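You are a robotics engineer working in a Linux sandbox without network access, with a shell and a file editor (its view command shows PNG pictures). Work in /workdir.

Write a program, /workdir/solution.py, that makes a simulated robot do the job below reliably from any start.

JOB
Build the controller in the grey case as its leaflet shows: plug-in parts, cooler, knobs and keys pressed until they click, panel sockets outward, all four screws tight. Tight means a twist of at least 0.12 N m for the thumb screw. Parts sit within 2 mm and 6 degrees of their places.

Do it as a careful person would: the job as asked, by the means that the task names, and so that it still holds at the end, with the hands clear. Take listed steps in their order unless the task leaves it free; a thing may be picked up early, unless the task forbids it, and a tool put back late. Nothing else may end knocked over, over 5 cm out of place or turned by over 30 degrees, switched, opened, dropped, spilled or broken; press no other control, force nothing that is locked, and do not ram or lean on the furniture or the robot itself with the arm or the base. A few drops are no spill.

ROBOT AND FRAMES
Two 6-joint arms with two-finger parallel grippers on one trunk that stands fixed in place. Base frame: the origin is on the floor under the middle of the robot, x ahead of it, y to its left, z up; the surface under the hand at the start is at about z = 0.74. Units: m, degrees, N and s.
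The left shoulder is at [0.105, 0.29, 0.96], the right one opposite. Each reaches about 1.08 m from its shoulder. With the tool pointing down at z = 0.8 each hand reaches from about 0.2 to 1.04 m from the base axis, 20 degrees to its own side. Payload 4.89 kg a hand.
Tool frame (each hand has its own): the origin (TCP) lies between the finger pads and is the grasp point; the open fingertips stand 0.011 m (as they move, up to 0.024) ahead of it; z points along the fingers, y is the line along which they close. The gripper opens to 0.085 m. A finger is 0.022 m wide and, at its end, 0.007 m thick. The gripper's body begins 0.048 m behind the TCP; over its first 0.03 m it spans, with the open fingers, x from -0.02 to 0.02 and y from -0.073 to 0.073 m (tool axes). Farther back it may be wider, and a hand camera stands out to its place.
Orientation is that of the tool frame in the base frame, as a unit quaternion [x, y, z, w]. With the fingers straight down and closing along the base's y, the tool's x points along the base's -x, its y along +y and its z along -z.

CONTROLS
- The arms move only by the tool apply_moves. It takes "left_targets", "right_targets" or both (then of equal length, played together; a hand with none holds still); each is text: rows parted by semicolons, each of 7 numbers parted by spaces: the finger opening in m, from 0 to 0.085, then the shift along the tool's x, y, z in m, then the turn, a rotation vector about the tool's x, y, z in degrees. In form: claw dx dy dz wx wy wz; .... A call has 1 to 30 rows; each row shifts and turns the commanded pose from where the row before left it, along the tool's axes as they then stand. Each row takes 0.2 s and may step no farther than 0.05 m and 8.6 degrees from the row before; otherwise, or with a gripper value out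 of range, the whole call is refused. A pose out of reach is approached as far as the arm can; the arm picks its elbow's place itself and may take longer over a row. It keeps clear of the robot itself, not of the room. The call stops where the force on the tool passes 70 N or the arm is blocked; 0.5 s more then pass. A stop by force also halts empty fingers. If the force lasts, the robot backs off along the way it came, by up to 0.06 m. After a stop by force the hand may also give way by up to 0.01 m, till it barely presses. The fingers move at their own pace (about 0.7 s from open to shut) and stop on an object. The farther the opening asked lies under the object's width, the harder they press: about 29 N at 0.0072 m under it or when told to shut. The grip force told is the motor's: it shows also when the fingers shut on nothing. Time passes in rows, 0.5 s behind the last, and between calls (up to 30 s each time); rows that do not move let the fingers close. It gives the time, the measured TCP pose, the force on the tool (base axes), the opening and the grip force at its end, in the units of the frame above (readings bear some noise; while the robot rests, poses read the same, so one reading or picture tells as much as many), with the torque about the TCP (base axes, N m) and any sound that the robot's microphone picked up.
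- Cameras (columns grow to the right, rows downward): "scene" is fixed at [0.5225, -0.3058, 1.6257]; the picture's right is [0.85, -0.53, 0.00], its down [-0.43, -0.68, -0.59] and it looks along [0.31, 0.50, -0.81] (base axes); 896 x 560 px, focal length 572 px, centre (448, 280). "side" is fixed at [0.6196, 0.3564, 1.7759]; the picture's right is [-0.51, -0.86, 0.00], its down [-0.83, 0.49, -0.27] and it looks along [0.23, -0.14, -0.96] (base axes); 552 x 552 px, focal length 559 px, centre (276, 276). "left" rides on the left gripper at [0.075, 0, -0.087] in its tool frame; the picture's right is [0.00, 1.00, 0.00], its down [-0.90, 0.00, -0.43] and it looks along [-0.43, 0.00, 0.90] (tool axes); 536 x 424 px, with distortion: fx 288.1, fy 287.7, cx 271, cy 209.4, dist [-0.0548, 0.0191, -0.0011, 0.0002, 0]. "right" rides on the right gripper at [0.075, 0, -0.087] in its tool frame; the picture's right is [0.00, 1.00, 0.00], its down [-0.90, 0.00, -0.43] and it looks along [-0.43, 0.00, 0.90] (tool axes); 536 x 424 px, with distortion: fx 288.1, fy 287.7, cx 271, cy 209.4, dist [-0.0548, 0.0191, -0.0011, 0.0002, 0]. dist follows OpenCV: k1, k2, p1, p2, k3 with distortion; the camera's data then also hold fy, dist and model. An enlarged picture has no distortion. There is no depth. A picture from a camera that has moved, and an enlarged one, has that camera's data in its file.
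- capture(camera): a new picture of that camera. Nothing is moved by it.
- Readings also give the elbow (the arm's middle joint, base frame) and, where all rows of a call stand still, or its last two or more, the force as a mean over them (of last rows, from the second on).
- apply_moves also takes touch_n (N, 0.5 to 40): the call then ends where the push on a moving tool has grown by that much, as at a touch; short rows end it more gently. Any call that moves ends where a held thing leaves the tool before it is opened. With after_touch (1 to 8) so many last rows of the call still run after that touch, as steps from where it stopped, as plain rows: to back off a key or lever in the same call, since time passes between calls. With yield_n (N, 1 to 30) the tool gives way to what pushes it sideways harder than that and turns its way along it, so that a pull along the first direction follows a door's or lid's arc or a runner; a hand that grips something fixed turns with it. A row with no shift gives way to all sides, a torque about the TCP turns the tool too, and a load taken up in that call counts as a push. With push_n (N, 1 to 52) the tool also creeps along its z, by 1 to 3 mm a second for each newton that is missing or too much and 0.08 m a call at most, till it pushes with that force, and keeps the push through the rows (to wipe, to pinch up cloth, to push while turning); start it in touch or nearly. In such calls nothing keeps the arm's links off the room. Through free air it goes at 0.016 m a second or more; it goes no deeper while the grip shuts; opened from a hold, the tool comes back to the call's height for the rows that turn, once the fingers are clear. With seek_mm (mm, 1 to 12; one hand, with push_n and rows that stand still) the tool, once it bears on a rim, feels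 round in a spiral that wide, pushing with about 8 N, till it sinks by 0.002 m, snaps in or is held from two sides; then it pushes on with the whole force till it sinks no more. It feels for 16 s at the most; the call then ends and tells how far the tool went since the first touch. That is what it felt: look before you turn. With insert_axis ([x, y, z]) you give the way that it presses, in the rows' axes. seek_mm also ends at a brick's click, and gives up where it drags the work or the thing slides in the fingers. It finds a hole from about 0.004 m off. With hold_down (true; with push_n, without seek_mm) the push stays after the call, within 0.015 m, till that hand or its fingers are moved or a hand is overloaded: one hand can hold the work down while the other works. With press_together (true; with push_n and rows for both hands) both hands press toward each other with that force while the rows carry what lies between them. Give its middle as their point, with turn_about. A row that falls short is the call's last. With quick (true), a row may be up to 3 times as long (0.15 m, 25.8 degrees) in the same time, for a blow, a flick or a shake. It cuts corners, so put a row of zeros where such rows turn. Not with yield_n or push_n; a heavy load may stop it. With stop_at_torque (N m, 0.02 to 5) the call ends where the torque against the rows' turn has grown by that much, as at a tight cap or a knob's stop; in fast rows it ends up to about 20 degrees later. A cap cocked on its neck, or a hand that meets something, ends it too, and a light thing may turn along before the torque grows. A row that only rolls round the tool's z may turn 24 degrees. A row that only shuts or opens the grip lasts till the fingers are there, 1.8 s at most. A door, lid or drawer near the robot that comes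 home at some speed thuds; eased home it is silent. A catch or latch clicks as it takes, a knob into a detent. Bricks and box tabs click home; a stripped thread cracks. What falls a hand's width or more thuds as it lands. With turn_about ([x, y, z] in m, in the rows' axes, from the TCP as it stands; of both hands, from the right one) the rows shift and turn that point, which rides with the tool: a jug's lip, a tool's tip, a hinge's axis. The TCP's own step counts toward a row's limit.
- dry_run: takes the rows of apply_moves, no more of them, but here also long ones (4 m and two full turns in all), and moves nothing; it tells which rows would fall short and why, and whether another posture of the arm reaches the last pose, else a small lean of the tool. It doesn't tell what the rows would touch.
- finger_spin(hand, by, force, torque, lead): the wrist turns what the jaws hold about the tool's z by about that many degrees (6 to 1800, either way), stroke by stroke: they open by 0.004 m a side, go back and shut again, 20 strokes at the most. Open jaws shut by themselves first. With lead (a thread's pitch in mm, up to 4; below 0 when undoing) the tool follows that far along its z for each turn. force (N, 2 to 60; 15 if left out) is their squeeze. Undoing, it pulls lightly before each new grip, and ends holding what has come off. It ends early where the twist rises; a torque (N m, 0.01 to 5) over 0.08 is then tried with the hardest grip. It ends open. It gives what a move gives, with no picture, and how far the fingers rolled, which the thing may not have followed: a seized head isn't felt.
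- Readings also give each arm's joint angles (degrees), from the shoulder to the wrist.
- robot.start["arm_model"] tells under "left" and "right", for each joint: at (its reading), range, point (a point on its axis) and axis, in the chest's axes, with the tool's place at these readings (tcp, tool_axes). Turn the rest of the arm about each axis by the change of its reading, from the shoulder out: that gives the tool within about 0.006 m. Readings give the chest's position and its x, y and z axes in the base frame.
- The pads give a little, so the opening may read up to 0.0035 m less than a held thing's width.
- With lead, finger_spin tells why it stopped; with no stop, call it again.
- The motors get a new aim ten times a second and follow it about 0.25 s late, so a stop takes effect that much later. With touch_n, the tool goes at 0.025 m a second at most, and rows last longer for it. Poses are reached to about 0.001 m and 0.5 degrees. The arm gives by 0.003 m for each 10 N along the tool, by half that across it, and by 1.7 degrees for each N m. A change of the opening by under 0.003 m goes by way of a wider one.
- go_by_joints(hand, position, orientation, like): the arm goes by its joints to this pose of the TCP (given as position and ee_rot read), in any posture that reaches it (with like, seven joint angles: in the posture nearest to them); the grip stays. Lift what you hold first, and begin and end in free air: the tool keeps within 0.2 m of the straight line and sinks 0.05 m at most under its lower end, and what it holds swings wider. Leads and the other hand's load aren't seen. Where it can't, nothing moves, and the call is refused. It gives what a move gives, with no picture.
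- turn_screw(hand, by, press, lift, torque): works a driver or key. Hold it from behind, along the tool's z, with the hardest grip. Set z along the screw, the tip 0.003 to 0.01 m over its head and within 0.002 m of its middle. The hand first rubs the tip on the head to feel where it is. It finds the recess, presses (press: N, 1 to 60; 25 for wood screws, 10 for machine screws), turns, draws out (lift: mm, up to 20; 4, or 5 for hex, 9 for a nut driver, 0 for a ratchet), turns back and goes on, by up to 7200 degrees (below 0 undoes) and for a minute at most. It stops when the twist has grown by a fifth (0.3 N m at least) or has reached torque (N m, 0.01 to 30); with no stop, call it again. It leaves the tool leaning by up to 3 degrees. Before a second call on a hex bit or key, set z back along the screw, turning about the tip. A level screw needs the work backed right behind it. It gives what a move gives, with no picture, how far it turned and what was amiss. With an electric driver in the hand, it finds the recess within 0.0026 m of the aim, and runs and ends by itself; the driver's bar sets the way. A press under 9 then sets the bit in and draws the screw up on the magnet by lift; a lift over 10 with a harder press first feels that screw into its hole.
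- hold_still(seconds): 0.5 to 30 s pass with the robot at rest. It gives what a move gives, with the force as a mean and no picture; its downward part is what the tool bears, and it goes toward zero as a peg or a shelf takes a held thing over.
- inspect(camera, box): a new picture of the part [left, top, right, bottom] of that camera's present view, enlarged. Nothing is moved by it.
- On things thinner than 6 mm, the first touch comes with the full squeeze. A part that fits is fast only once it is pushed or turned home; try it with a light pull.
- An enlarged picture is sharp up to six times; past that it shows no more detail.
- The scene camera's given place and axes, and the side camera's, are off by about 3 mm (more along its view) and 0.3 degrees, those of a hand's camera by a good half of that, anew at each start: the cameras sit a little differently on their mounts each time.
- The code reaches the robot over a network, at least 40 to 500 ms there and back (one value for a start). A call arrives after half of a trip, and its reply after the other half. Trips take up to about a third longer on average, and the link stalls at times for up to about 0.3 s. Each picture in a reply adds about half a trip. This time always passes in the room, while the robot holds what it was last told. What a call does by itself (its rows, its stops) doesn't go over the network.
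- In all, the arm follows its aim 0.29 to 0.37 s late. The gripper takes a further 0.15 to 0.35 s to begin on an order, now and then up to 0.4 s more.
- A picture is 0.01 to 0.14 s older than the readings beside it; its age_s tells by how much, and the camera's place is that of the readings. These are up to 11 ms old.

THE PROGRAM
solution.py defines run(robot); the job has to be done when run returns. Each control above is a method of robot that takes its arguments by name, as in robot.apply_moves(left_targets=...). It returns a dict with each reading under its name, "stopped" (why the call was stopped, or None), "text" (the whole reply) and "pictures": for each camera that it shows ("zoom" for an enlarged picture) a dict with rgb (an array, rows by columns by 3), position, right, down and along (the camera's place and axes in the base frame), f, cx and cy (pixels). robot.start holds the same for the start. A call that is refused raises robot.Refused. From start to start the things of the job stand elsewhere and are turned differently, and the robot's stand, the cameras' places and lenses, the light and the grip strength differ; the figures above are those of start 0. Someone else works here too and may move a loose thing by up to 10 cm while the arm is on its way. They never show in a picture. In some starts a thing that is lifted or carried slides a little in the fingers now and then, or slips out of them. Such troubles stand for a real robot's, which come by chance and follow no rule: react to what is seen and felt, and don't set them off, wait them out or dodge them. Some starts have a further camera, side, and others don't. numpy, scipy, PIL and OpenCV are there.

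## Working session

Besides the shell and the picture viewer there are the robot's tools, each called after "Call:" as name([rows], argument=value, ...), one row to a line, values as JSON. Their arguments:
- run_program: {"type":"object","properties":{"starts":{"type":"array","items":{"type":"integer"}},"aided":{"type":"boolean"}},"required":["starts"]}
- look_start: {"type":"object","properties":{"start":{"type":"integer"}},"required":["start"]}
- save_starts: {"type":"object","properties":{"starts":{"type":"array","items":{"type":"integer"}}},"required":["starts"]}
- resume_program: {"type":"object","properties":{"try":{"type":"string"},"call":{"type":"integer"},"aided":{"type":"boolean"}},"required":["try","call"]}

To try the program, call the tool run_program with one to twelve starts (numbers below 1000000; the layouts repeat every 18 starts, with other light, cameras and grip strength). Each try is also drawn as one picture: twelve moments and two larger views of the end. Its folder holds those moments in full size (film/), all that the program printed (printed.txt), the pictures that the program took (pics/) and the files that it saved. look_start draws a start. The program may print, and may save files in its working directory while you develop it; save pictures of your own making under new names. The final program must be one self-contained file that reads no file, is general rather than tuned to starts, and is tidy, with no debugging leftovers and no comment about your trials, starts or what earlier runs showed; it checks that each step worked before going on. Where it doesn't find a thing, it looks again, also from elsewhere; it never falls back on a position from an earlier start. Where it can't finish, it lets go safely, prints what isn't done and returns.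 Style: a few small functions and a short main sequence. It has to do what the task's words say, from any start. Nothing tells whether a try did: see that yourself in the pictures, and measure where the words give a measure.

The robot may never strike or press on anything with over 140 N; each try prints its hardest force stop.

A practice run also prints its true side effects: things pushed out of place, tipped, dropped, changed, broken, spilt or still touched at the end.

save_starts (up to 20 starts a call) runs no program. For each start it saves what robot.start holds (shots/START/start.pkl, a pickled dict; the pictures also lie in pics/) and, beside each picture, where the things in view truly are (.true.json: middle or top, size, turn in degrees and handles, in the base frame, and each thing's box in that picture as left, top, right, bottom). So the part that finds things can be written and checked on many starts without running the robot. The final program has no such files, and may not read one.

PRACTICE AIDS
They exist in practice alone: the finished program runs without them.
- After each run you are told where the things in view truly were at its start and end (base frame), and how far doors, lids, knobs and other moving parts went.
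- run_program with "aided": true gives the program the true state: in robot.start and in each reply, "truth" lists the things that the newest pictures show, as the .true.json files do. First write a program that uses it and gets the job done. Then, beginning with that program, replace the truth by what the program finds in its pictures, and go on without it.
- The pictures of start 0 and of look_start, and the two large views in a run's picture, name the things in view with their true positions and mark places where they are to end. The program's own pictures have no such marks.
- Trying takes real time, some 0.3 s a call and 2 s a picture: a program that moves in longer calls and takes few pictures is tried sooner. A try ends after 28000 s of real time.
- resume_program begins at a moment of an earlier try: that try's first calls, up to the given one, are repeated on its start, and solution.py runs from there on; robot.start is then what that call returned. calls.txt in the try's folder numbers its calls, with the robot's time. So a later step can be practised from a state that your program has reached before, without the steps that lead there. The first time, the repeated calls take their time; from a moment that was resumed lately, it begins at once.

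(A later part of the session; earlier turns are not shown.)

```bash
cd /workdir; sed -n 420,900p solution.py
```

```text
    host: Thing = None
    seat: np.ndarray = None
    grasp: np.ndarray = None
    width: float = 0
    top: float = 0
    lead: float = 0
    slack: float = 5
    alike: tuple = SAME
    latches: bool = True
    stands: bool = True
    end: tuple = None
    astray: bool = False
    pinch: tuple = None

    @property
    def home_pose(self):
        return self.home[0].pose @ self.home[1]


def make_things():
    """All things by name, with the parts in the leaflet's order."""
    things = {}

    def add(thing):
        things[thing.name] = thing
        return thing

    def part(name, colour, shape, home, host, seat, width, depth, lead, alike=SAME, side=90, x=0, y=0, **more):
        base, offset = (None, None) if 'size' in more else home
        return add(Part(name, shape, colour=colour, base=base, offset=offset, home=home, host=host, seat=seat, width=width,
                        grasp=tool(x, y, tip(width) - depth, side), lead=lead, alike=alike, **more))

    case = add(Thing('case', CASE, (200, 148), 'grey and green'))
    left = add(Thing('parts pad', pad(150, 180), (150, 180), 'pink', 13))
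    right = add(Thing('panel pad', pad(210, 140), (210, 140), 'pink', 13))
    board = part('board', 'green', BOARD, (add(Thing('board stand', stand(114, 84))), frame(z=15.9)), case, frame(z=12), 30, -4, 9,
                 y=-6, top=15, latches=False, size=(164, 104), level=15.9)
    part('battery', 'yellow', BATTERY, (left, frame(48, 7.7, 25.1)), board, frame(54, 32, 32.2), 29, 16, 7, HALF_TURNS)
    part('power brick', 'black', BRICK, (left, frame(0, 7.7, 19.2)), board, frame(-56, 32, 26.2), 32, 14, 7, HALF_TURNS)
    part('relay', 'yellow', RELAY, (left, frame(-48, 7.7, 23.3, 90)), board, frame(-56, -4, 30.2), 21, 16, 7, HALF_TURNS)
    for colour, x, socket in ('red', 0, 16), ('blue', -48, -16):
        part(f'{colour} card', colour, CARD, (left, frame(x, 61.7, 22.1, 90)), board, frame(socket, 31, 29.2, 90), 8, 16, 7, HALF_TURNS, 0,
             stands=False, end=(13.5, -13.7))
    part('fan', 'black', FAN, (left, frame(48, 61.7, 30)), case, frame(90.5, 0, 45), 40, 18, 15, FAN_TURNS, 0, -8.3,
         slack=10, latches=False)
    part('cooler', 'yellow', COOLER, (left, frame(-38, -50, 22.1)), board, frame(52, -5, 24), 22, 12, 8, HALF_TURNS)
    for colour, shape, y, groove in (('black', panel((-45, 45), 29.9, 1), 50.2, 69.8),
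                                     ('blue', panel((-55, -25, 25, 55), 16, -1), 10.8, -69.8)):
        part(f'{colour} panel', colour, shape, (right, frame(0.8, y, 32)), case, frame(0, groove, 47), 2.5, 14, 43, side=0,
             slack=10, latches=False, stands=False, end=(77, -21))
    cover = part('cover', 'grey', COVER, (add(Thing('cover stand', stand(124, 110))), frame(z=18.2)), case, frame(z=52), 40, -3, 16,
                 side=0, y=12, top=16, latches=False, size=(200, 148), level=18.2)
    for i, (s, t) in enumerate([(-1, 1), (1, -1), (1, 1), (-1, -1)]):
        part(f'screw {i + 1}', 'grey', SCREW, (right, frame(34 * i - 87.2, -40.4, 12.3)), cover, frame(s * 92, t * 60, 12),
             16, 9, 10, ALL_ROUND, slack=7, latches=False, stands=False)
    for name, x, shaft in ('left knob', 50.7, -54), ('right knob', 87.6, 54):
        part(name, 'black', KNOB, (right, frame(x, -40.4, 17.3)), cover, frame(shaft, -36, 18.5), 21, 11, 11, ALL_ROUND, 0)
    for colour, x, shaft in ('red', 52, 17), ('green', 14, -17):
        part(f'{colour} key', colour, KEY, (left, frame(x, -50, 13.1)), cover, frame(shaft, -36, 14), 15, 9, 7, ALL_ROUND)
    return things


# ---------------------------------------------------------------- seeing

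MOUNT = np.array([[0, -0.9027, -0.4302, 75], [1, 0, 0, 0], [0, -0.4302, 0.9027, -87], [0, 0, 0, 1]])
FLAT = np.array([10, 10, 0, 0, 0, 5])
Fit = namedtuple('Fit', 'pose error share count')


def colours(image):
    r, g, b = np.moveaxis(image + 1, -1, 0)
    grey = (r < 1.17 * g) & (b < 1.25 * r) & (g < 1.2 * r) & (g < 1.25 * b) & (g > 2)
    green = (g > 1.06 * r) & (g > 1.04 * b)
    return {'pink': r > 1.2 * g, 'red': (r > 1.75 * g) & (b > 0.7 * g), 'yellow': (r > g) & (b < 0.7 * g), 'green': green,
            'blue': b > 1.32 * g, 'grey': grey, 'black': grey & (g < max(90, 0.66 * np.median(g))), 'grey and green': grey | green}


class Picture:
    """One undistorted picture of the hand's camera."""

    def __init__(self, data, gap):
        self.image = cv2.GaussianBlur(np.asarray(data['rgb'], np.float32), (0, 0), 0.8)
        self.pose = frame(*np.multiply(data['position'], 1000))
        self.pose[:3, :3] = Rotation.from_matrix(np.transpose([data['right'], data['down'], data['along']])).as_matrix()
        self.focal, self.centre = data['f'], np.array([data['cx'], data['cy']]) - 0.5
        self.tool = self.pose @ inv(MOUNT)
        self.fingers = gripper(gap).at(self.tool)

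    @cached_property
    def masks(self):
        return colours(self.image)

    def project(self, points, error):
        """Pixels of the points; error holds the mount's shift and turn and the focal length's excess in per cent."""
        seen = carried(inv(self.pose @ twist(error[:6])), points)
        return seen[:, :2] / np.maximum(seen[:, 2:], 1) * self.focal * (1 + error[6] / 100) + self.centre

    def shows(self, points, error, around):
        pixels = self.project(points, error)
        inside = ((pixels > 5) & (pixels < np.array(self.image.shape[1::-1]) - 6)).all(1)
        inside[inside] = ~(around + self.fingers).hides(points[inside], self.pose[:3, 3])
        return inside

    def sample(self, pixels):
        return cv2.remap(self.image, pixels.astype(np.float32), None, cv2.INTER_LINEAR, borderMode=cv2.BORDER_REPLICATE)


def profiles(picture, shape, pose, error, around, span):
    """For the visible samples: the contrast across the edge at each half pixel up to span away, and how far
    the edge moves across itself with each of the pose's six and the camera's seven numbers."""
    edges = shape.facing(carried(inv(pose), picture.pose[:3, 3]))
    edges = edges[picture.shows(carried(pose, edges[:, :3]), error, around + shape.at(pose))]
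    if not len(edges):
        return np.zeros((0, 4 * span + 1)), np.zeros((0, 13))

    def project(points, step):
        return picture.project(carried(pose @ twist(step[:6]), points), error + step[6:])

    pixels = project(edges[:, :3], np.zeros(13))
    along = project(edges[:, :3] + 0.1 * edges[:, 3:6], np.zeros(13)) - pixels
    along /= norm(along, axis=1)[:, None]
    across = np.c_[along[:, 1], -along[:, 0]]
    rates = np.transpose([((project(edges[:, :3], step) - pixels) * across).sum(1) * 100 for step in np.eye(13) / 100])
    offsets = np.arange(-2 * span - 1, 2 * span + 2)[:, None] / 2
    colour = sum(picture.sample((pixels + k * along)[:, None] + offsets * across[:, None]) for k in (-2, 0, 2)) / 3
    change = colour[:, 2:] - colour[:, :-2]
    return norm(change, axis=2) * (edges[:, 6:7] * change.sum(2) >= 0), rates


def peaks(contrast):
    """The offset in pixels and the height of each profile's peak, near ones preferred."""
    n, rows = contrast.shape[1], np.arange(len(contrast))
    inner = contrast[:, 1:-1]
    is_peak = (inner >= contrast[:, :-2]) & (inner >= contrast[:, 2:])
    k = (np.sqrt(inner) * is_peak * np.exp(-np.linspace(-1, 1, n - 2) ** 2)).argmax(1) + 1
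    a, b, c = contrast[rows, k - 1], contrast[rows, k], contrast[rows, k + 1]
    shift = np.clip((a - c) / np.minimum(a - 2 * b + c, -1e-6), -1, 1) / 2
    return (k + shift - n // 2) / 2, b * is_peak[rows, k - 1]


def best_step(contrast, rates, reach, free):
    """Tries a grid of steps that move the edges by up to reach pixels; gives the one that meets most contrast."""
    gains = np.maximum(np.percentile(abs(rates[:, free]), 90, axis=0), 0.5)
    grid = np.zeros((21 ** len(free), 13))
    grid[:, free] = np.array(list(itertools.product(np.linspace(-reach, reach, 21), repeat=len(free)))) / gains
    strength = cv2.GaussianBlur(np.sqrt(np.minimum(contrast, 25)), (0, 0), reach / 6, sigmaY=0.01)
    n = contrast.shape[1]
    k = np.clip(np.rint(2 * grid @ rates.T).astype(int) + n // 2, 0, n - 1)
    return grid[strength[np.arange(len(rates)), k].sum(1).argmax()]


def fit(pictures, shape, pose, error, around=Shape(), doubt=FLAT, reach=0, spans=(5, 3, 3, 3)):
    """Lays the shape's edges on the pictures, after a search of up to reach pixels.

    doubt holds the spread of the pose's six numbers and, to calibrate, of the camera's seven.
    Gives the pose, the camera's error, the share of the visible samples that lie on an edge, and their number.
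    """
    doubt = np.r_[doubt, np.zeros(13 - len(doubt))]
    total, share = np.zeros(13), 0
    for i, span in enumerate([2 * reach] * (reach > 0) + list(spans)):
        found = [profiles(p, shape, pose, error, around, span) for p in pictures]
        contrast, rates = (np.concatenate(part) for part in zip(*found))
        if len(rates) < 12:
            return Fit(pose, error, 0, 0)
        if reach and i == 0:
            some = slice(None, None, len(rates) // 400 + 1)
            step = best_step(contrast[some], rates[some], reach, [k for k in np.argsort(-doubt[:6])[:3] if doubt[k] > 0.5])
        else:
            offset, height = peaks(contrast)
            step, scaled = np.zeros(13), rates * doubt
            for _ in range(6):
                weight = np.clip(height / 6 - 0.3, 0, 1) / (1 + ((offset - rates @ step) * 5 / span) ** 2)
                normal = scaled.T * weight
                step = doubt * np.linalg.solve(normal @ scaled + np.eye(13), normal @ offset - total / (doubt + 1e-9))
            share = np.mean((abs(offset - rates @ step) < span / 3) & (height > 3))
        pose, error, total = pose @ twist(step[:6]), error + step[6:], total + step
    return Fit(pose, error, share, len(rates))


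PLAN = np.stack(np.meshgrid(np.arange(500, 1100, 3), np.arange(-300, 700, 3)), -1)


def plan(pictures, error, z):
    """The bench from straight above, each spot taken from the nearest picture that shows it."""
    points = np.c_[PLAN.reshape(-1, 2), np.full(PLAN.size // 2, z)]
    image, nearest = np.zeros((len(points), 3), np.float32), np.full(len(points), np.inf)
    for picture in pictures:
        distance = norm(points - picture.pose[:3, 3], axis=1)
        use = picture.shows(points, error, Shape()) & (distance < nearest)
        image[use] = picture.sample(picture.project(points, error).reshape(PLAN.shape)).reshape(-1, 3)[use]
        nearest[use] = distance[use]
    return image.reshape(*PLAN.shape[:2], 3)


def likely_places(mask, size, z):
    """The few poses at which a rectangle of this size best covers the mask and has little of it around."""
    x, y = np.meshgrid(*[np.arange(-48, 49) * 3.0] * 2)
    mask, yaws, scores = np.float32(mask & (PLAN[..., 0] > TABLE_EDGE)), np.arange(-150, -29, 3), []
    for c, s in zip(np.cos(np.radians(yaws)), np.sin(np.radians(yaws))):
        out = np.maximum(abs(c * x + s * y) - size[0] / 2, abs(c * y - s * x) - size[1] / 2)
        kernel = np.select([out < -15, out < 0, out < 15], [0.5, 1, -1]).astype(np.float32)
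        scores.append(cv2.filter2D(mask, -1, kernel, borderType=cv2.BORDER_CONSTANT))
    best, turn = np.max(scores, 0), np.argmax(scores, 0)
    for _ in range(4):
        spot = np.unravel_index(best.argmax(), best.shape)
        yield frame(*PLAN[spot], z, yaws[turn[spot]])
        best[norm(PLAN - PLAN[spot], axis=2) < 90] = -np.inf


def change(before, after, error, z):
    """A plan of how much each spot differs between two pictures from the same place."""
    def excess(a, b):
        return norm(np.maximum(np.maximum(a - cv2.dilate(b, None), cv2.erode(b, None) - a), 0), axis=2)

    a, b = (plan([picture], error, z) for picture in (before, after))
    seen = cv2.erode(np.uint8(a.any(2) & b.any(2)), np.ones((9, 9))) > 0
    a, b = (cv2.GaussianBlur(image * 130 / np.median(image[seen]), (0, 0), 1) for image in (a, b))
    return np.sqrt(np.clip(np.maximum(excess(a, b), excess(b, a)) - 6, 0, 60)) * seen


def hot_spots(heat, radius):
    """The middles of the patches of about this radius, the hottest first."""
    heat = cv2.GaussianBlur(heat, (0, 0), radius / 7)
    while heat.max() > 0.25:
        spot = PLAN[np.unravel_index(heat.argmax(), heat.shape)]
        yield spot
        heat[norm(PLAN - spot, axis=2) < radius + 12] = 0


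def cue_maps(picture, cell, colour):
    """How well each spot, in cells of so many pixels, lies on an edge of each of twelve directions, and on the colour."""
    def shrunk(image):
        return cv2.GaussianBlur(cv2.resize(image, None, fx=1 / cell, fy=1 / cell, interpolation=cv2.INTER_AREA), (0, 0), 1)

    dy, dx = np.gradient(picture.image, axis=(0, 1))
    slopes = [norm(dx * np.sin(a) - dy * np.cos(a), axis=2) for a in np.radians(np.arange(0, 180, 15, np.float32))]
    edges = [cv2.dilate(np.maximum(slopes[k] - 1.5 * slopes[k - 6] - 0.3, 0), np.ones((int(cell) | 1,) * 2)) for k in range(12)]
    maps = np.array([shrunk(edge / (edge + 3)) for edge in edges])
    return np.r_[maps - 0.5 * maps.mean(0), [shrunk(np.float32(picture.masks[colour]))]]


def likely_turns(part):
    """Turns about the part's middle, in even steps, with those left out that look the same."""
    middle, radius = part.shape.bounds()
    round_part = part.alike is ALL_ROUND
    for tilt in range(0, 31 if part.size else 181, 15 if round_part or part.size else 30):
        level = tilt % 180 == 0
        spins = 1 if round_part or level else 4 * int(np.ceil(3 * np.sin(np.radians(tilt))))
        for spin in np.linspace(0, 360, spins, endpoint=False)[:(spins + 1) // 2 if part.alike is HALF_TURNS else None]:
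            for yaw in range(0, 1 if round_part and level else 360, 15 if radius < 50 else 6):
                yield frame(yaw=yaw, roll=tilt) @ frame(yaw=spin) @ frame(*-middle)


def search(pictures, part, places, room, error, cell):
    """For each turn of the part, the place at which its edges and its colour best meet the pictures; gives the best.

    room tells how far the part may reach down from each place.
    """
    middle, views, found = places.mean(0), [], []
    for picture in pictures:
        pixels = cell * picture.focal / carried(inv(picture.pose), middle)[2]
        spots = np.rint((picture.project(places, error) + 0.5) / pixels - 0.5).astype(int)
        maps = np.pad(cue_maps(picture, pixels, part.colour), ((0, 0), (250, 250), (250, 250)))
        windows = np.lib.stride_tricks.sliding_window_view(maps, np.ptp(spots, axis=0)[::-1] + 1, axis=(1, 2))
        views.append((picture, pixels, windows, spots.min(0) + 250, (spots - spots.min(0)).T))
    for turn in likely_turns(part):
        placed = part.shape.at(frame(*middle) @ turn)
        score = np.where(middle[2] - placed.edges[:, 2].min() < room, 0.0, -9)
        for picture, pixels, windows, corner, spots in views:
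            edges = placed.facing(picture.pose[:3, 3])
            edges = edges[~placed.hides(edges[:, :3], picture.pose[:3, 3])]
            edges = edges[::len(edges) // 150 + 1]
            at = picture.project(edges[:, :3], error)
            along = picture.project(edges[:, :3] + edges[:, 3:6], error) - at
            k = np.rint(np.degrees(np.arctan2(along[:, 1], along[:, 0])) / 15).astype(int) % 12
            at = (at - picture.project(middle[None], error)) / pixels
            x, y = (np.rint(np.r_[at, 0.75 * at[::4]]).astype(int) + corner).T
            score += windows[np.r_[k, np.full(len(at[::4]), 12)], y, x].mean(0)[spots[1], spots[0]]
        found.append((score.max(), frame(*places[score.argmax()]) @ turn))
    return varied(part, [pose for _, pose in sorted(found, key=lambda pair: -pair[0])[:400]], cell)


def varied(part, poses, cell):
    """The first of the poses, with few at any one place and none that is nearly another."""
    (middle, radius), kept = part.shape.bounds(), []
    for pose in poses:
        near = [other for other in kept if norm(carried(pose, middle) - carried(other, middle)) < 5 * cell]
        angles = (norm(between(other, pose @ turn)[3:]) for other in near for turn in part.alike)
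        if len(kept) < 20 and len(near) < 10 and all(angle > 450 / radius for angle in angles):
            kept.append(pose)
    return kept


def best_fit(pictures, part, guesses, error, around, accept):
    """Fits the part from each guess, and the best once more turned over and shifted; gives the best that is accepted."""
    middle, radius = part.shape.bounds()
    centre = frame(*middle)
    shape = part.shape.at(inv(centre))

    def fitted(poses):
        fits = [fit(pictures, shape, pose @ centre, error, around, [5, 5, 5, 12, 12, 12], spans=(14, 10, 7, 5, 4, 4))
                for pose in poses]
        return [found._replace(pose=found.pose @ inv(centre)) for found in fits]

    def merit(found):
        return found.count * (found.share - 0.4)

    fits = fitted(guesses)
    changes = [frame(yaw=180), frame(pitch=180), frame(roll=180), *(frame(k * radius / 8) for k in range(-2, 3))]
    for choosy in False, True:
        best = max(fits, key=lambda found: (choosy and accept(found), merit(found)))
        fits += fitted(best.pose @ centre @ step @ inv(centre) for step in changes)
    return max(filter(accept, fits), key=merit, default=None)


def colour_share(pictures, points, colour, error, around):
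    """The share of the points in view that show the colour."""
    shown = []
    for picture in pictures:
        x, y = np.rint(picture.project(points[picture.shows(points, error, around)], error)).astype(int).T
        shown.extend(picture.masks[colour][y, x])
    return np.count_nonzero(shown) / (len(shown) + 1)


class Relief:
    """How high things stand over each square millimetre of the bench."""
    CORNER = np.array([450, -350])

    def __init__(self, shape, table):
        self.table, self.heights = table, np.full((1100, 750), table, np.float32)
        self.heights[:, :TABLE_EDGE - self.CORNER[0]] = 0
        cube = list(itertools.product((0.5, -0.5), repeat=3))
        for points in sorted((carried(box, cube) for box in shape.boxes), key=lambda points: points[:, 2].max()):
            outline = cv2.convexHull(np.int32(np.rint(points[:, :2]) - self.CORNER))
            cv2.fillConvexPoly(self.heights, outline, float(points[:, 2].max()))
        self.grown = {0: self.heights}

    def under(self, points, margin=0):
        """The greatest height within the margin around each point; with a margin below zero, the least."""
        if margin not in self.grown:
            disc = cv2.getStructuringElement(cv2.MORPH_ELLIPSE, (2 * abs(margin) + 1,) * 2)
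            self.grown[margin] = (cv2.dilate if margin > 0 else cv2.erode)(self.heights, disc)
        cells = np.clip(np.rint(points[..., :2]).astype(int) - self.CORNER, 0, (749, 1099))
        return self.grown[margin][cells[..., 1], cells[..., 0]]

    def clears(self, poses, width, opening):
        """For which of these tool poses the gripper, closing from the opening to the width, touches nothing."""
        if len(poses) > 500:
            return np.concatenate([self.clears(lot, width, opening) for lot in np.array_split(poses, 2)])
        free = np.ones(len(poses), bool)
        for points, margin, rise in gripper_skin(round(width), round(opening)):
            placed = points @ poses[free, :3, :3].transpose(0, 2, 1) + poses[free, None, :3, 3]
            ground = np.maximum(self.under(placed, margin), self.table + 2 * (placed[..., 0] + margin - LEAFLET))
            free[free] = (placed[..., 2] > ground + rise).all(1)
        return free

    def reaches(self, pose):
        arm = posture(pose)
        return arm.short < -3 and abs(arm.roll) < 168 and arm.bend > 0.55 and arm.forearm[2] > self.under(arm.forearm, 60) + 70


def sight(pictures, bench, part, spot):
    """The part's best fit near the spot in these pictures, or None."""
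    middle, radius = part.shape.bounds()
    cell, span = np.clip(radius / 14, 1, 4), 24 + 0.35 * radius
    relief, across = bench.relief(part, fixed=True), np.arange(-span, span, cell)
    levels = np.arange(bench.table + 3, max(relief.under(spot, 40), bench.table) + 30, 2 * cell)
    places = np.stack(np.meshgrid(spot[0] + across, spot[1] + across, levels), -1).reshape(-1, 3)
    twins = [carried(other.pose, other.shape.bounds()[0]) for other in bench.parts
             if other is not part and not other.size and 0.7 < other.shape.bounds()[1] / radius < 1.4]
    skin, others, around = part.shape.skin(radius / 9), bench.relief(part), bench.around(part).grown(1.2)

    def vacant(points):
        return np.all([norm(points - twin, axis=-1) > 11 + radius / 10 for twin in twins], axis=0)

    def accept(found):
        points, upright = carried(found.pose, skin), max((found.pose @ turn)[2, 2] for turn in part.alike) > 0.8
        sunk = np.mean(points[:, 2] < others.under(points, -2) - 2.5)
        possible = sunk < (0.45 if upright else 0.08) and vacant(carried(found.pose, middle)) and (upright or not part.size)
        return (possible and found.share > 0.4 and found.count > 100 and
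                colour_share(pictures, points, part.colour, bench.error, around) > 0.18)

    room = (places[:, 2] + 2 * cell - relief.under(places, -int(radius / 2))) * vacant(places)
    guesses = search(pictures, part, places, room, bench.error, cell)
    guesses += [pose for pose in (part.pose, part.home_pose, part.host.pose @ part.seat) if norm(pose[:2, 3] - spot) < span + 15]
    found = best_fit(pictures, part, guesses, bench.error, around, accept)
    if found and found.share < 0.72:
        near = np.argsort(norm(places - carried(found.pose, middle), axis=1))[:400]
        guesses = search(pictures, part, places[near], room[near], bench.error, cell)
        found = best_fit(pictures, part, guesses + [found.pose], bench.error, around, accept)
    return found


class Bench:
    """The two hands and what is known about the things in front of them."""

    def __init__(self, robot):
        self.robot, self.things = robot, make_things()
        self.hand, self.helper = Hand(robot, 'left'), Hand(robot, 'right')
        self.parts = [thing for thing in self.things.values() if isinstance(thing, Part)]
        self.error, self.table = np.zeros(7), TABLE
        self.overviews, self.trail, self.misses = [], [], []

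    def whole(self, thing):
        """The thing's shape with all that is on it."""
        return thing.shape + join(self.whole(t).at(t.offset) for t in self.things.values() if t.base is thing)

    def around(self, thing):
        """All else that may hide the thing."""
        return join(Shape(boxes=t.shape.boxes).at(t.pose) for t in self.things.values()
                    if t is not thing and t.root.offset is not None)

    def relief(self, part, fixed=False):
        """The relief of all but the part; if fixed, also without the parts that stand loose."""
        return Relief(join(t.shape.at(t.pose) for t in self.things.values() if t is not part and not
                           (fixed and t in self.parts and t.base is not t.host)), self.table)

    def picture(self, points=None):
        """A picture of the hand's camera, enlarged to those of the points that are in view."""
        low, high = np.zeros(2), np.array([536, 424])
        if points is not None:
            seen = carried(inv(self.hand.at @ MOUNT), points)
            pixels = seen[:, :2] / np.maximum(seen[:, 2:], 1) * 288 + (271, 209)
            pixels = np.clip(pixels, 0, (536, 330))
            half = high / 2 * np.clip(max((np.ptp(pixels, axis=0) + 30) / high), 0.45, 1)
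            middle = np.clip((pixels.min(0) + pixels.max(0)) / 2, half, high - half)
            low, high = middle - half, middle + half
        reply = self.robot.inspect(camera='left', box=[int(v) for v in (*low, *high)])
        return Picture(reply['pictures']['zoom'], self.hand.gap)

    def travel(self, goal, opening=None):
        """Goes up, across above all things, and to the goal, without rolling the wrist past its end."""
        hand, safe = self.hand, self.table + 135
        way = [raised(pose, max(0, safe - pose[2, 3])) for pose in (hand.aim, goal)]
        yaws = [arm.roll + arm.heading for arm in map(posture, way)]
        if np.ptp(yaws) > 150:
            way.insert(1, tool(*(way[0] + way[1])[:3, 3] / 2, np.mean(yaws)))
        elif norm(goal[:2, 3] - hand.aim[:2, 3]) < 15 and norm(between(hand.aim, goal)[3:]) < 10:
            way = []
        hand.opening = hand.opening if opening is None else opening
        poses = [within_reach(pose) for pose in path([hand.aim, *way, goal], 40)]
        if not play({hand: poses + poses[-1:]}):
            raise Trouble('the arm was stopped on its way')
        if norm(between(hand.aim, hand.at)[:3]) > 6:
            hand.aim = hand.at
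            hand.move(poses[-1], rest=1)

    def survey(self, *things):
        """Finds these things afresh in pictures from high above; looks from elsewhere if one is missed."""
        for x, z, lean in (700, 390, 3), (640, 400, 12), (740, 330, -2):
            pictures = []
            for y in sorted((450, 180, -60), key=lambda y: y * np.sign(180 - self.hand.at[1, 3])):
                self.travel(tool(x, y, self.table + z, 0, lean))
                pictures.append(self.picture())
            things = self.find(things, pictures)
            if not things:
                return
        raise Trouble(f'the {things[0].name} is not to be seen')

    def find(self, things, pictures):
        """Finds things that stand alone, where they were or else by their colour; gives those that are missed."""
        plans, missed = [colours(plan(pictures, self.error, self.table + z)) for z in (13, 48)], []
        for thing in things:
            guesses = [pose for masks in plans for pose in likely_places(masks[thing.colour], thing.size, self.table + thing.level)]
            found = max((fit(pictures, self.whole(thing), guess, self.error, self.around(thing), reach=12, spans=(7, 5, 5, 5))
                         for guess in [*guesses, thing.offset] if guess is not None), key=lambda found: found.share)
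            if found.share > 0.66:
                thing.offset = found.pose
            else:
                missed.append(thing)
        return missed

    def calibrate(self):
        """Learns how the camera sits on the hand, and the table's height, from four views of the board."""
        board, pictures = self.things['board'], []
        for yaw, lean, distance in (-90, 15, 230), (0, -10, 200), (90, 15, 230), (150, -5, 260):
            self.travel(viewpoint(carried(board.pose, (0, 0, 5)), yaw, lean, distance))
            pictures.append(self.picture(board.shape.at(board.pose).edges[:, :3]))
        doubt = [10, 10, 3, 0, 0, 5, 2, 2, 2, 0.3, 0.3, 0.3, 0.6]
        pose, error, share, _ = fit(pictures, board.shape, board.pose, self.error, doubt=doubt, spans=(14, 10, 7, 5, 3, 3, 3))
        if share < 0.8:
```

```bash
cd /workdir; sed -n 900,1250p solution.py
```

```text
        if share < 0.8:
            raise Trouble('the board does not look as it should')
        rise = pose[2, 3] - board.pose[2, 3]
        for thing in self.things.values():
            if thing.size:
                thing.offset = raised(thing.offset, rise)
        board.offset, self.error, self.table = pose, error, self.table + rise
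        for part in self.parts:
            if part.size:
                part.home[0].offset = part.pose @ inv(part.home[1])

    def sees(self, thing, doubt=FLAT):
        """The thing's fit in a close picture, near its expected pose."""
        picture = self.picture(thing.shape.at(thing.pose).edges[:, :3])
        return fit([picture], thing.shape, thing.pose, self.error, self.around(thing), doubt, reach=14)

    def look(self, thing):
        """Corrects the thing's pose, or the case's if it is built in; tells whether the thing is there."""
        found = self.sees(thing)
        if found.share > 0.52:
            moved = thing.root if thing.base is getattr(thing, 'host', None) else thing
            moved.offset = moved.offset @ inv(moved.pose) @ found.pose @ inv(thing.pose) @ moved.pose
        return found.share > 0.52

    def hover(self, thing, spot, opening=None):
        """Goes to the spot, given in the thing's frame, and makes sure that the thing is still there."""
        for _ in range(3):
            self.travel(thing.pose @ spot, opening)
            if self.look(thing):
                return
            self.survey(thing.root)
        raise Trouble(f'the {thing.name} is not where it was seen')

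    def overview(self):
        """Two pictures of the whole bench, always from the same places."""
        pictures = {}
        for y in sorted((425, 125), key=lambda y: abs(y - self.hand.at[1, 3])):
            self.travel(tool(790, y, self.table + 390, -90), 85)
            self.hand.move(rest=1)
            pictures[y] = self.picture()
        return pictures

    def close_ups(self, point, radius):
        """Pictures of what lies within the radius around the point, from five sides."""
        pictures, arm = [], posture(tool(*point)).heading
        for yaw, lean in (-85, -20), (-95, 12), (5, 15), (105, 12), (160, -3):
            self.travel(viewpoint(point, arm + yaw, lean, 200 + 0.7 * radius), 85)
            pictures.append(self.picture(point + radius * np.r_[np.eye(3), -np.eye(3)]))
        return pictures

    def likely_spots(self, part, now):
        """Where the part was let go, where the bench has changed since it was at home, then all around its home."""
        yield carried(part.pose, part.shape.bounds()[0])[:2]
        home, radius = part.home_pose[:2, 3], part.shape.bounds()[1]
        levels, distance = self.relief(part, fixed=True).under(PLAN).clip(self.table).ravel() + 8, norm(PLAN - home, axis=2)
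        for before in self.overviews[::-1]:
            heat = np.maximum(*[change(before[y], now[y], self.error, levels) for y in now])
            if part.pinch or heat[distance < radius].mean() > 0.5:
                break
        yield from itertools.islice(hot_spots(heat * np.exp(-distance / 600), radius), 7)
        ring = np.reshape(np.meshgrid(*[np.arange(-2, 3) * (40 + 0.5 * radius)] * 2), (2, -1)).T
        yield from (home + step for step in sorted(ring, key=norm) if norm(step) < 115)

    def examine(self, part, spot, again=True):
        """The part's fit in close-ups of the spot, or None; one that lies far out in them is looked at again."""
        middle, radius = part.shape.bounds()
        level = np.clip(self.relief(part, fixed=True).under(spot), self.table, self.table + 52)
        found = sight(self.close_ups(np.r_[spot, level + 10], 28 + 1.1 * radius), self, part, spot)
        if again and found and 0.45 < found.share < 0.8 and norm(carried(found.pose, middle)[:2] - spot) > 20:
            return self.examine(part, carried(found.pose, middle)[:2], False)
        return found

    def locate(self, part):
        """Looks over the bench, then closely at one spot after the other till it has the part's pose."""
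        part.base, part.offset, now, fits = None, part.pose, self.overview(), []
        self.find([thing for thing in self.things.values() if thing.size and thing not in self.parts], list(now.values()))
        for i, spot in enumerate(self.likely_spots(part, now)):
            fits += filter(None, [self.examine(part, spot)])
            best = max(fits, key=lambda found: found.share, default=None)
            if best and best.share > max(0.64 - 0.025 * i, 0.5):
                part.offset = raised(best.pose, max(0, self.table - carried(best.pose, part.shape.skin(20))[:, 2].min() - 0.3))
                return
        raise DeadEnd(f'the {part.name} is nowhere to be seen')


def viewpoint(point, yaw, lean, distance):
    """The tool's pose whose camera looks at the point from this distance."""
    pose = tool(0, 0, 0, yaw, lean)
    return frame(*(point - carried(pose @ MOUNT, (0, 0, distance)))) @ pose


# ---------------------------------------------------------------- planning for a part that lies astray

Pinch = namedtuple('Pinch', 'grasp width opening worth rest handed', defaults=[0, None, False])
WAYS_UP = [frame(), frame(roll=90), frame(roll=-90), frame(pitch=90), frame(pitch=-90), frame(roll=180)]


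def pinches(part):
    """All ways to take the part from above between two parallel faces, with how well they hold."""
    skin, middle = part.shape.skin(1.2), part.shape.bounds()[0]
    axes = [*(ALL_ROUND[:6] if part.alike is ALL_ROUND else ALL_ROUND[:6:3]), frame(roll=90)]
    for turn in (axis @ frame(pitch=angle) for axis in axes for angle in range(0, 360, 5)):
        down = -(part.pose @ turn)[2, 2]
        if down < 0.47 or abs((part.pose @ turn)[2, 1]) > 0.65:
            continue
        points, centre = carried(inv(turn), skin), carried(inv(turn), middle)
        for x in centre[0] + np.linspace(-1, 1, 11) * min(np.ptp(points[:, 0]) / 2, 80):
            beside, y, z = (points[abs(points[:, 0] - x) < 16] - (x, 0, 0)).T
            under = abs(beside) < 12.5
            for depth in z[under].min() + np.r_[3:18, 18:26:2]:
                spanned, pads = y[under & (z < depth + 1)], (abs(beside) < 10.5) & (z < depth - 0.3)
                low, high = spanned.min(), spanned.max()
                sides = pads & (y < low + 0.4), pads & (y > high - 0.4)
                contact, touched = min(map(np.count_nonzero, sides)), sides[0] | sides[1]
                on_slope = 1 < np.ptp(y[z < depth + 6]) - (high - low) < 12
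                if contact >= 10 and high - low < 60 and not on_slope:
                    lever = norm([x + beside[touched].mean() - centre[0], z[touched].mean() - centre[2]])
                    grasp = turn @ frame(x, (low + high) / 2, depth - tip(high - low))
                    for side, (room, bonus) in itertools.product(HALF_TURNS, ((9, 10), (4, 0))):
                        worth = 4 * np.sqrt(min(contact, 100)) - 0.5 * lever + 15 * down + bonus
                        yield Pinch(grasp @ side, high - low, high - low + room, worth)


def free_pinches(relief, where, options):
    """Those of the pinches for which there is room with the part in this pose, the best first."""
    free, key = [], lambda pinch: (round(pinch.width), round(pinch.opening))
    for size, lot in itertools.groupby(sorted(options, key=key), key):
        lot = list(lot)
        poses = where @ np.array([pinch.grasp for pinch in lot])
        for back in 0, 10, 25:
            room = relief.clears(poses @ frame(z=-back), *size)
            lot, poses = list(itertools.compress(lot, room)), poses[room]
        free += [pinch for pinch, pose in zip(lot, poses) if relief.reaches(pose)]
    return sorted(free, key=lambda pinch: -pinch.worth)


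def usual_pinch(part):
    return Pinch(part.grasp, part.width, part.width + 7, rest=part.home_pose)


def free_spots(relief):
    """The five widest patches of bare mat within easy reach."""
    bare = (abs(relief.under(PLAN) - relief.table) < 1) & (abs(PLAN - (750, 230)) < (170, 350)).all(2)
    room = cv2.distanceTransform(np.uint8(bare), cv2.DIST_L2, 3) - norm(PLAN - SHOULDER[:2], axis=2) / 60
    for _ in range(5):
        spot = PLAN[np.unravel_index(room.argmax(), room.shape)]
        room[norm(PLAN - spot, axis=2) < 50] = -np.inf
        yield spot


def resting_places(relief, part, seats):
    """Poses to put the part down in: the upright ones, those on its side, and those upside down."""
    skin, middle = part.shape.skin(20), part.shape.bounds()[0]
    ranks, spots = ([], [], []), list(free_spots(relief))
    for way in WAYS_UP:
        rank = 1 - round(max((way @ turn)[2, 2] for turn in part.alike))
        lying = frame(*-carried(way, middle)[:2], relief.table - carried(way, skin)[:, 2].min()) @ way
        rests = [frame(*spot) @ turn @ lying for spot in spots for turn in ALL_ROUND]
        if rank or part.stands:
            ranks[rank].extend(rest for rest in rests if norm(between(rest, part.pose)) > 50)
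    pockets = [raised(seat, 3.5) for seat in seats] + [part.home_pose]
    ranks[0].extend(pocket @ turn for pocket in pockets for turn in part.alike)
    return [np.reshape(rests, (-1, 4, 4)) for rests in ranks]


def with_rest(relief, rests, options, lean):
    """The first of the pinches with the first rest at which the fingers lie level and the arm has room, or None."""
    for pinch in options:
        upward = (rests @ pinch.grasp)[:, 2]
        level = rests[(abs(upward[:, 1]) < 0.2) & (-upward[:, 2] > np.cos(np.radians(lean)))]
        for rest in level[relief.clears(level @ pinch.grasp, pinch.width, pinch.width + 8)]:
            if relief.reaches(rest @ pinch.grasp) and abs(posture(rest @ pinch.grasp).roll) < 140:
                return pinch._replace(rest=rest)
    return None


def leaves_an_end(part, pinch):
    """Whether the right hand can take the part out of this pinch."""
    if part.shape is CARD:
        return abs(pinch.grasp[2, 1]) > 0.9 and abs(pinch.grasp[0, 2]) < 0.3
    return part.end and abs(pinch.grasp[0, 2]) < 0.65 and abs(pinch.grasp[0, 1]) < 0.5


def best_pinch(bench, part):
    """The usual pinch if there is room for it, else one that brings the part upright or at least into the open."""
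    relief, usual = bench.relief(part), usual_pinch(part)
    if part.alike is ALL_ROUND and abs(part.pose[2, 2]) < 0.95:
        part.offset = part.offset @ frame(yaw=np.degrees(np.arctan2(part.pose[2, 1], part.pose[2, 0])))

    def untried(options):
        return [pinch for pinch in free_pinches(relief, part.pose, options) if
                all(norm(between(miss, part.pose @ pinch.grasp) * [1, 1, 1, 0.3, 0.3, 0.3]) > 3 for miss in bench.misses)]

    for pinch in untried([usual._replace(grasp=turn @ part.grasp, opening=part.width + room,
                                         worth=100 * room - abs(posture(part.pose @ turn @ part.grasp).roll))
                          for turn in part.alike for room in (7, 4) if (part.pose @ turn)[2, 2] > 0.75]):
        part.offset = part.offset @ pinch.grasp @ inv(part.grasp)
        return pinch._replace(grasp=part.grasp)
    options = [] if part.size else untried(pinches(part))
    handed = next((pinch._replace(rest=part.pose, handed=True) for pinch in options
                   if pinch.worth > 15 and leaves_an_end(part, pinch)), None)
    if handed or 'panel' in part.name:
        return handed
    seats = [twin.host.pose @ twin.seat for twin in bench.parts if twin.shape is part.shape and twin.base is not twin.host]
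    upright, aside, overturned = resting_places(relief, part, seats)
    cramped = relief.under(carried(part.pose, part.shape.bounds()[0]), 40) > bench.table + 1
    plans = [(upright, 55, 62), (upright, 48, 91), (aside, 48 if cramped else 99, 62),
             (upright, 0, 91), (aside, 0, 91), (overturned, 0, 91)]
    return next(filter(None, (with_rest(relief, rests, [pinch for pinch in options if pinch.worth > worth], lean)
                              for rests, worth, lean in plans)), None)


def best_drag(relief, part):
    """A pose of the shut fingers on the part and a shift that draws it into the open, or None."""
    skin, (middle, radius) = carried(part.pose, part.shape.skin(3)), part.shape.bounds()
    in_the_open = frame(*(700, 300) - skin.mean(0)[:2], relief.table - skin[:, 2].min()) @ part.pose
    options = [] if part.size else free_pinches(Relief(Shape(), relief.table), in_the_open, pinches(part))[:2000]
    sample, shifts = options[::len(options) // 300 + 1], []
    for way in (frame(yaw=heading(part.pose) + yaw)[:3, 0] for yaw in range(0, 360, 30)):
        for distance in range(5, 125, 5):
            moved = skin + distance * way
            if (relief.under(moved, -1) > moved[:, 2] + 2).mean() > (relief.under(skin, -1) > skin[:, 2] + 2).mean() + 0.002:
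                break
            x, y, _ = moved.mean(0)
            if distance % 20 == 0 and 620 < x < 940 and -120 < y < 560:
                pinchable = bool(free_pinches(relief, frame(*(distance - 8) * way) @ part.pose, sample))
                bare = np.mean([relief.under(moved, margin) < relief.table + 1 for margin in (14, 40)])
                shifts.append((100 * pinchable + 60 * bare - 0.1 * distance - 0.1 * abs(x - 760), distance * way))
    for _, shift in sorted(shifts, key=lambda pair: -pair[0]):
        for along, lean, yaw in itertools.product((0, 0.4, -0.4, 0.7, -0.7), (0, 30, 45), range(-150, 151, 30)):
            point = carried(part.pose, middle + (along * radius, 0, 0))
            top = skin[norm(skin[:, :2] - point[:2], axis=1) < 8, 2].max(initial=0)
            poses = np.array([tool(*point[:2] + k * shift[:2], top, yaw, lean) @ frame(x=-min(lean, 10), z=-tip(0))
                              for k in np.linspace(0, 1, 9)])
            if relief.clears(poses, 0, 0).all() and all(map(relief.reaches, poses[::8])):
                return poses[0], shift
    return None


# ---------------------------------------------------------------- sliding things into reach

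PARKED = tool(400, -500, 1050)
BEHIND_CASE = np.array([875, 160])


def slide(bench, thing, way, span, height, lean, force):
    """Holds the thing between the shut fingers of both hands, span apart, and slides it along the way."""
    hands = {bench.hand: -1, bench.helper: 1}

    def hold(side, slack, rise=0):
        fingertip = frame(side * (span / 2 + slack), 0, height + rise, 90, roll=10 * side)
        return fingertip @ tool(0, 0, 0, 0, lean) @ frame(z=-tip(0))

    def go(slack, rise=0, step=40):
        if not play({hand: path([hand.aim, thing.pose @ hold(side, slack, rise)], step) for hand, side in hands.items()}):
            raise Trouble(f'a hand was stopped beside the {thing.name}')

    for hand in hands:
        hand.opening = 0
    go(7, 100)
    go(7, step=15)
    for squeeze in 2, 4, 5.5, 7:
        go(-squeeze)
        if sum((thing.pose[:3, 0] * side) @ hand.force for hand, side in hands.items()) > 2 * force:
            break
    poses = path([thing.pose, *way], 8)
    play({hand: [pose @ hold(side, -squeeze) for pose in poses] for hand, side in hands.items()})
    thing.offset = way[-1]
    go(7)
    go(7, 120)
    bench.helper.move(PARKED)


def outline(thing, pose, margin=0):
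    return carried(pose, rim(0, 0, 0, *np.add(thing.size, 2 * margin)).edges[:, :3])


def bring_case(bench):
    case, board, cover = (bench.things[name] for name in ('case', 'board', 'cover'))
    y = (outline(board, board.home_pose)[:, 1].min() + outline(cover, cover.home_pose)[:, 1].max()) / 2
    bench.hover(case, viewpoint(np.array([0, 0, 20]), 90, 8, 260))
    goal = frame(680, y, bench.table, -90)
    if norm(between(case.pose, goal)) > 12:
        slide(bench, case, [goal], 221.2, 36, 25, 11)


def lane(bench):
    """The poses by which the panel pad passes the cover to the room behind the case."""
    pad, cover = bench.things['panel pad'], bench.things['cover']
    (_, y, z), yaw = pad.pose[:3, 3], heading(pad.pose)

    def clear(pose):
        return not (abs(carried(inv(cover.home_pose), outline(pad, pose, 10))[:, :2]) < np.divide(cover.size, 2)).all(1).any()

    way = [pad.pose]
    for k in np.linspace(0, 1, 7)[1:]:
        poses = [frame(x, y + k * (BEHIND_CASE[1] - y), z, yaw + min(1, 2 * k) * (-90 - yaw))
                 for x in range(BEHIND_CASE[0], 1000, 5)]
        way.append(next(filter(clear, poses), poses[-1]))
    return way


def is_brought(pad):
    return norm(pad.pose[:2, 3] - BEHIND_CASE) < 35


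def bring_panel_pad(bench):
    pad = bench.things['panel pad']
    if not is_brought(pad):
        bench.hover(pad, viewpoint(np.zeros(3), 75, 18, 260))
        way = lane(bench)
        bench.trail = bench.trail or way
        slide(bench, pad, way, 220.8, -6.5, 12, 8)


def return_panel_pad(bench):
    pad = bench.things['panel pad']
    if bench.trail and norm(between(pad.pose, bench.trail[0])) > 20:
        bench.hover(pad, viewpoint(np.zeros(3), 75, 18, 260))
        slide(bench, pad, bench.trail[::-1], 220.8, -6.5, 12, 8)


def bring_parts_pad(bench):
    """Draws the pad nearer by the power brick, which sits in its middle, if its far row is hard to reach."""
    hand, pad, brick = bench.hand, bench.things['parts pad'], bench.things['power brick']
    far = max(norm(t.pose[:2, 3] - SHOULDER[:2]) for t in bench.parts if t.base is pad)
    if far > 890:
        approach(bench, brick)
        close_on(bench, brick)
        shift = frame(-min(far - 885, 40))
        hand.move(shift @ hand.aim, step=5, rest=1)
        pad.offset = shift @ pad.offset
        hand.grip(brick.width + 9)
        hand.move(raised(hand.aim, 40))


# ---------------------------------------------------------------- taking and putting down

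AS_TAKEN, AS_SLID = (1, 1, 0, 0, 0, 0), (0.3, 0.3, 3, 0, 0.7, 0)
AS_PIVOTED, LOOSELY = (1.5, 0.3, 1.5, 0.5, 3, 0.5), (3, 1, 3, 1, 3, 1)
AROUND = [(0, 0), (1, 0), (-1, 0), (0, 1), (0, -1), (1, 1), (-1, -1), (1, -1), (-1, 1), (2, 0), (-2, 0), (0, 2), (0, -2)]


def approach(bench, part):
    """Goes over the part where it waits, and makes sure that it is there."""
    above = raised(part.pose @ part.grasp, 55)
    if part.base:
        bench.hover(part.base, inv(part.base.pose) @ above, part.width + 7)
    else:
        bench.travel(above, part.width + 7)
    if not bench.look(part):
```

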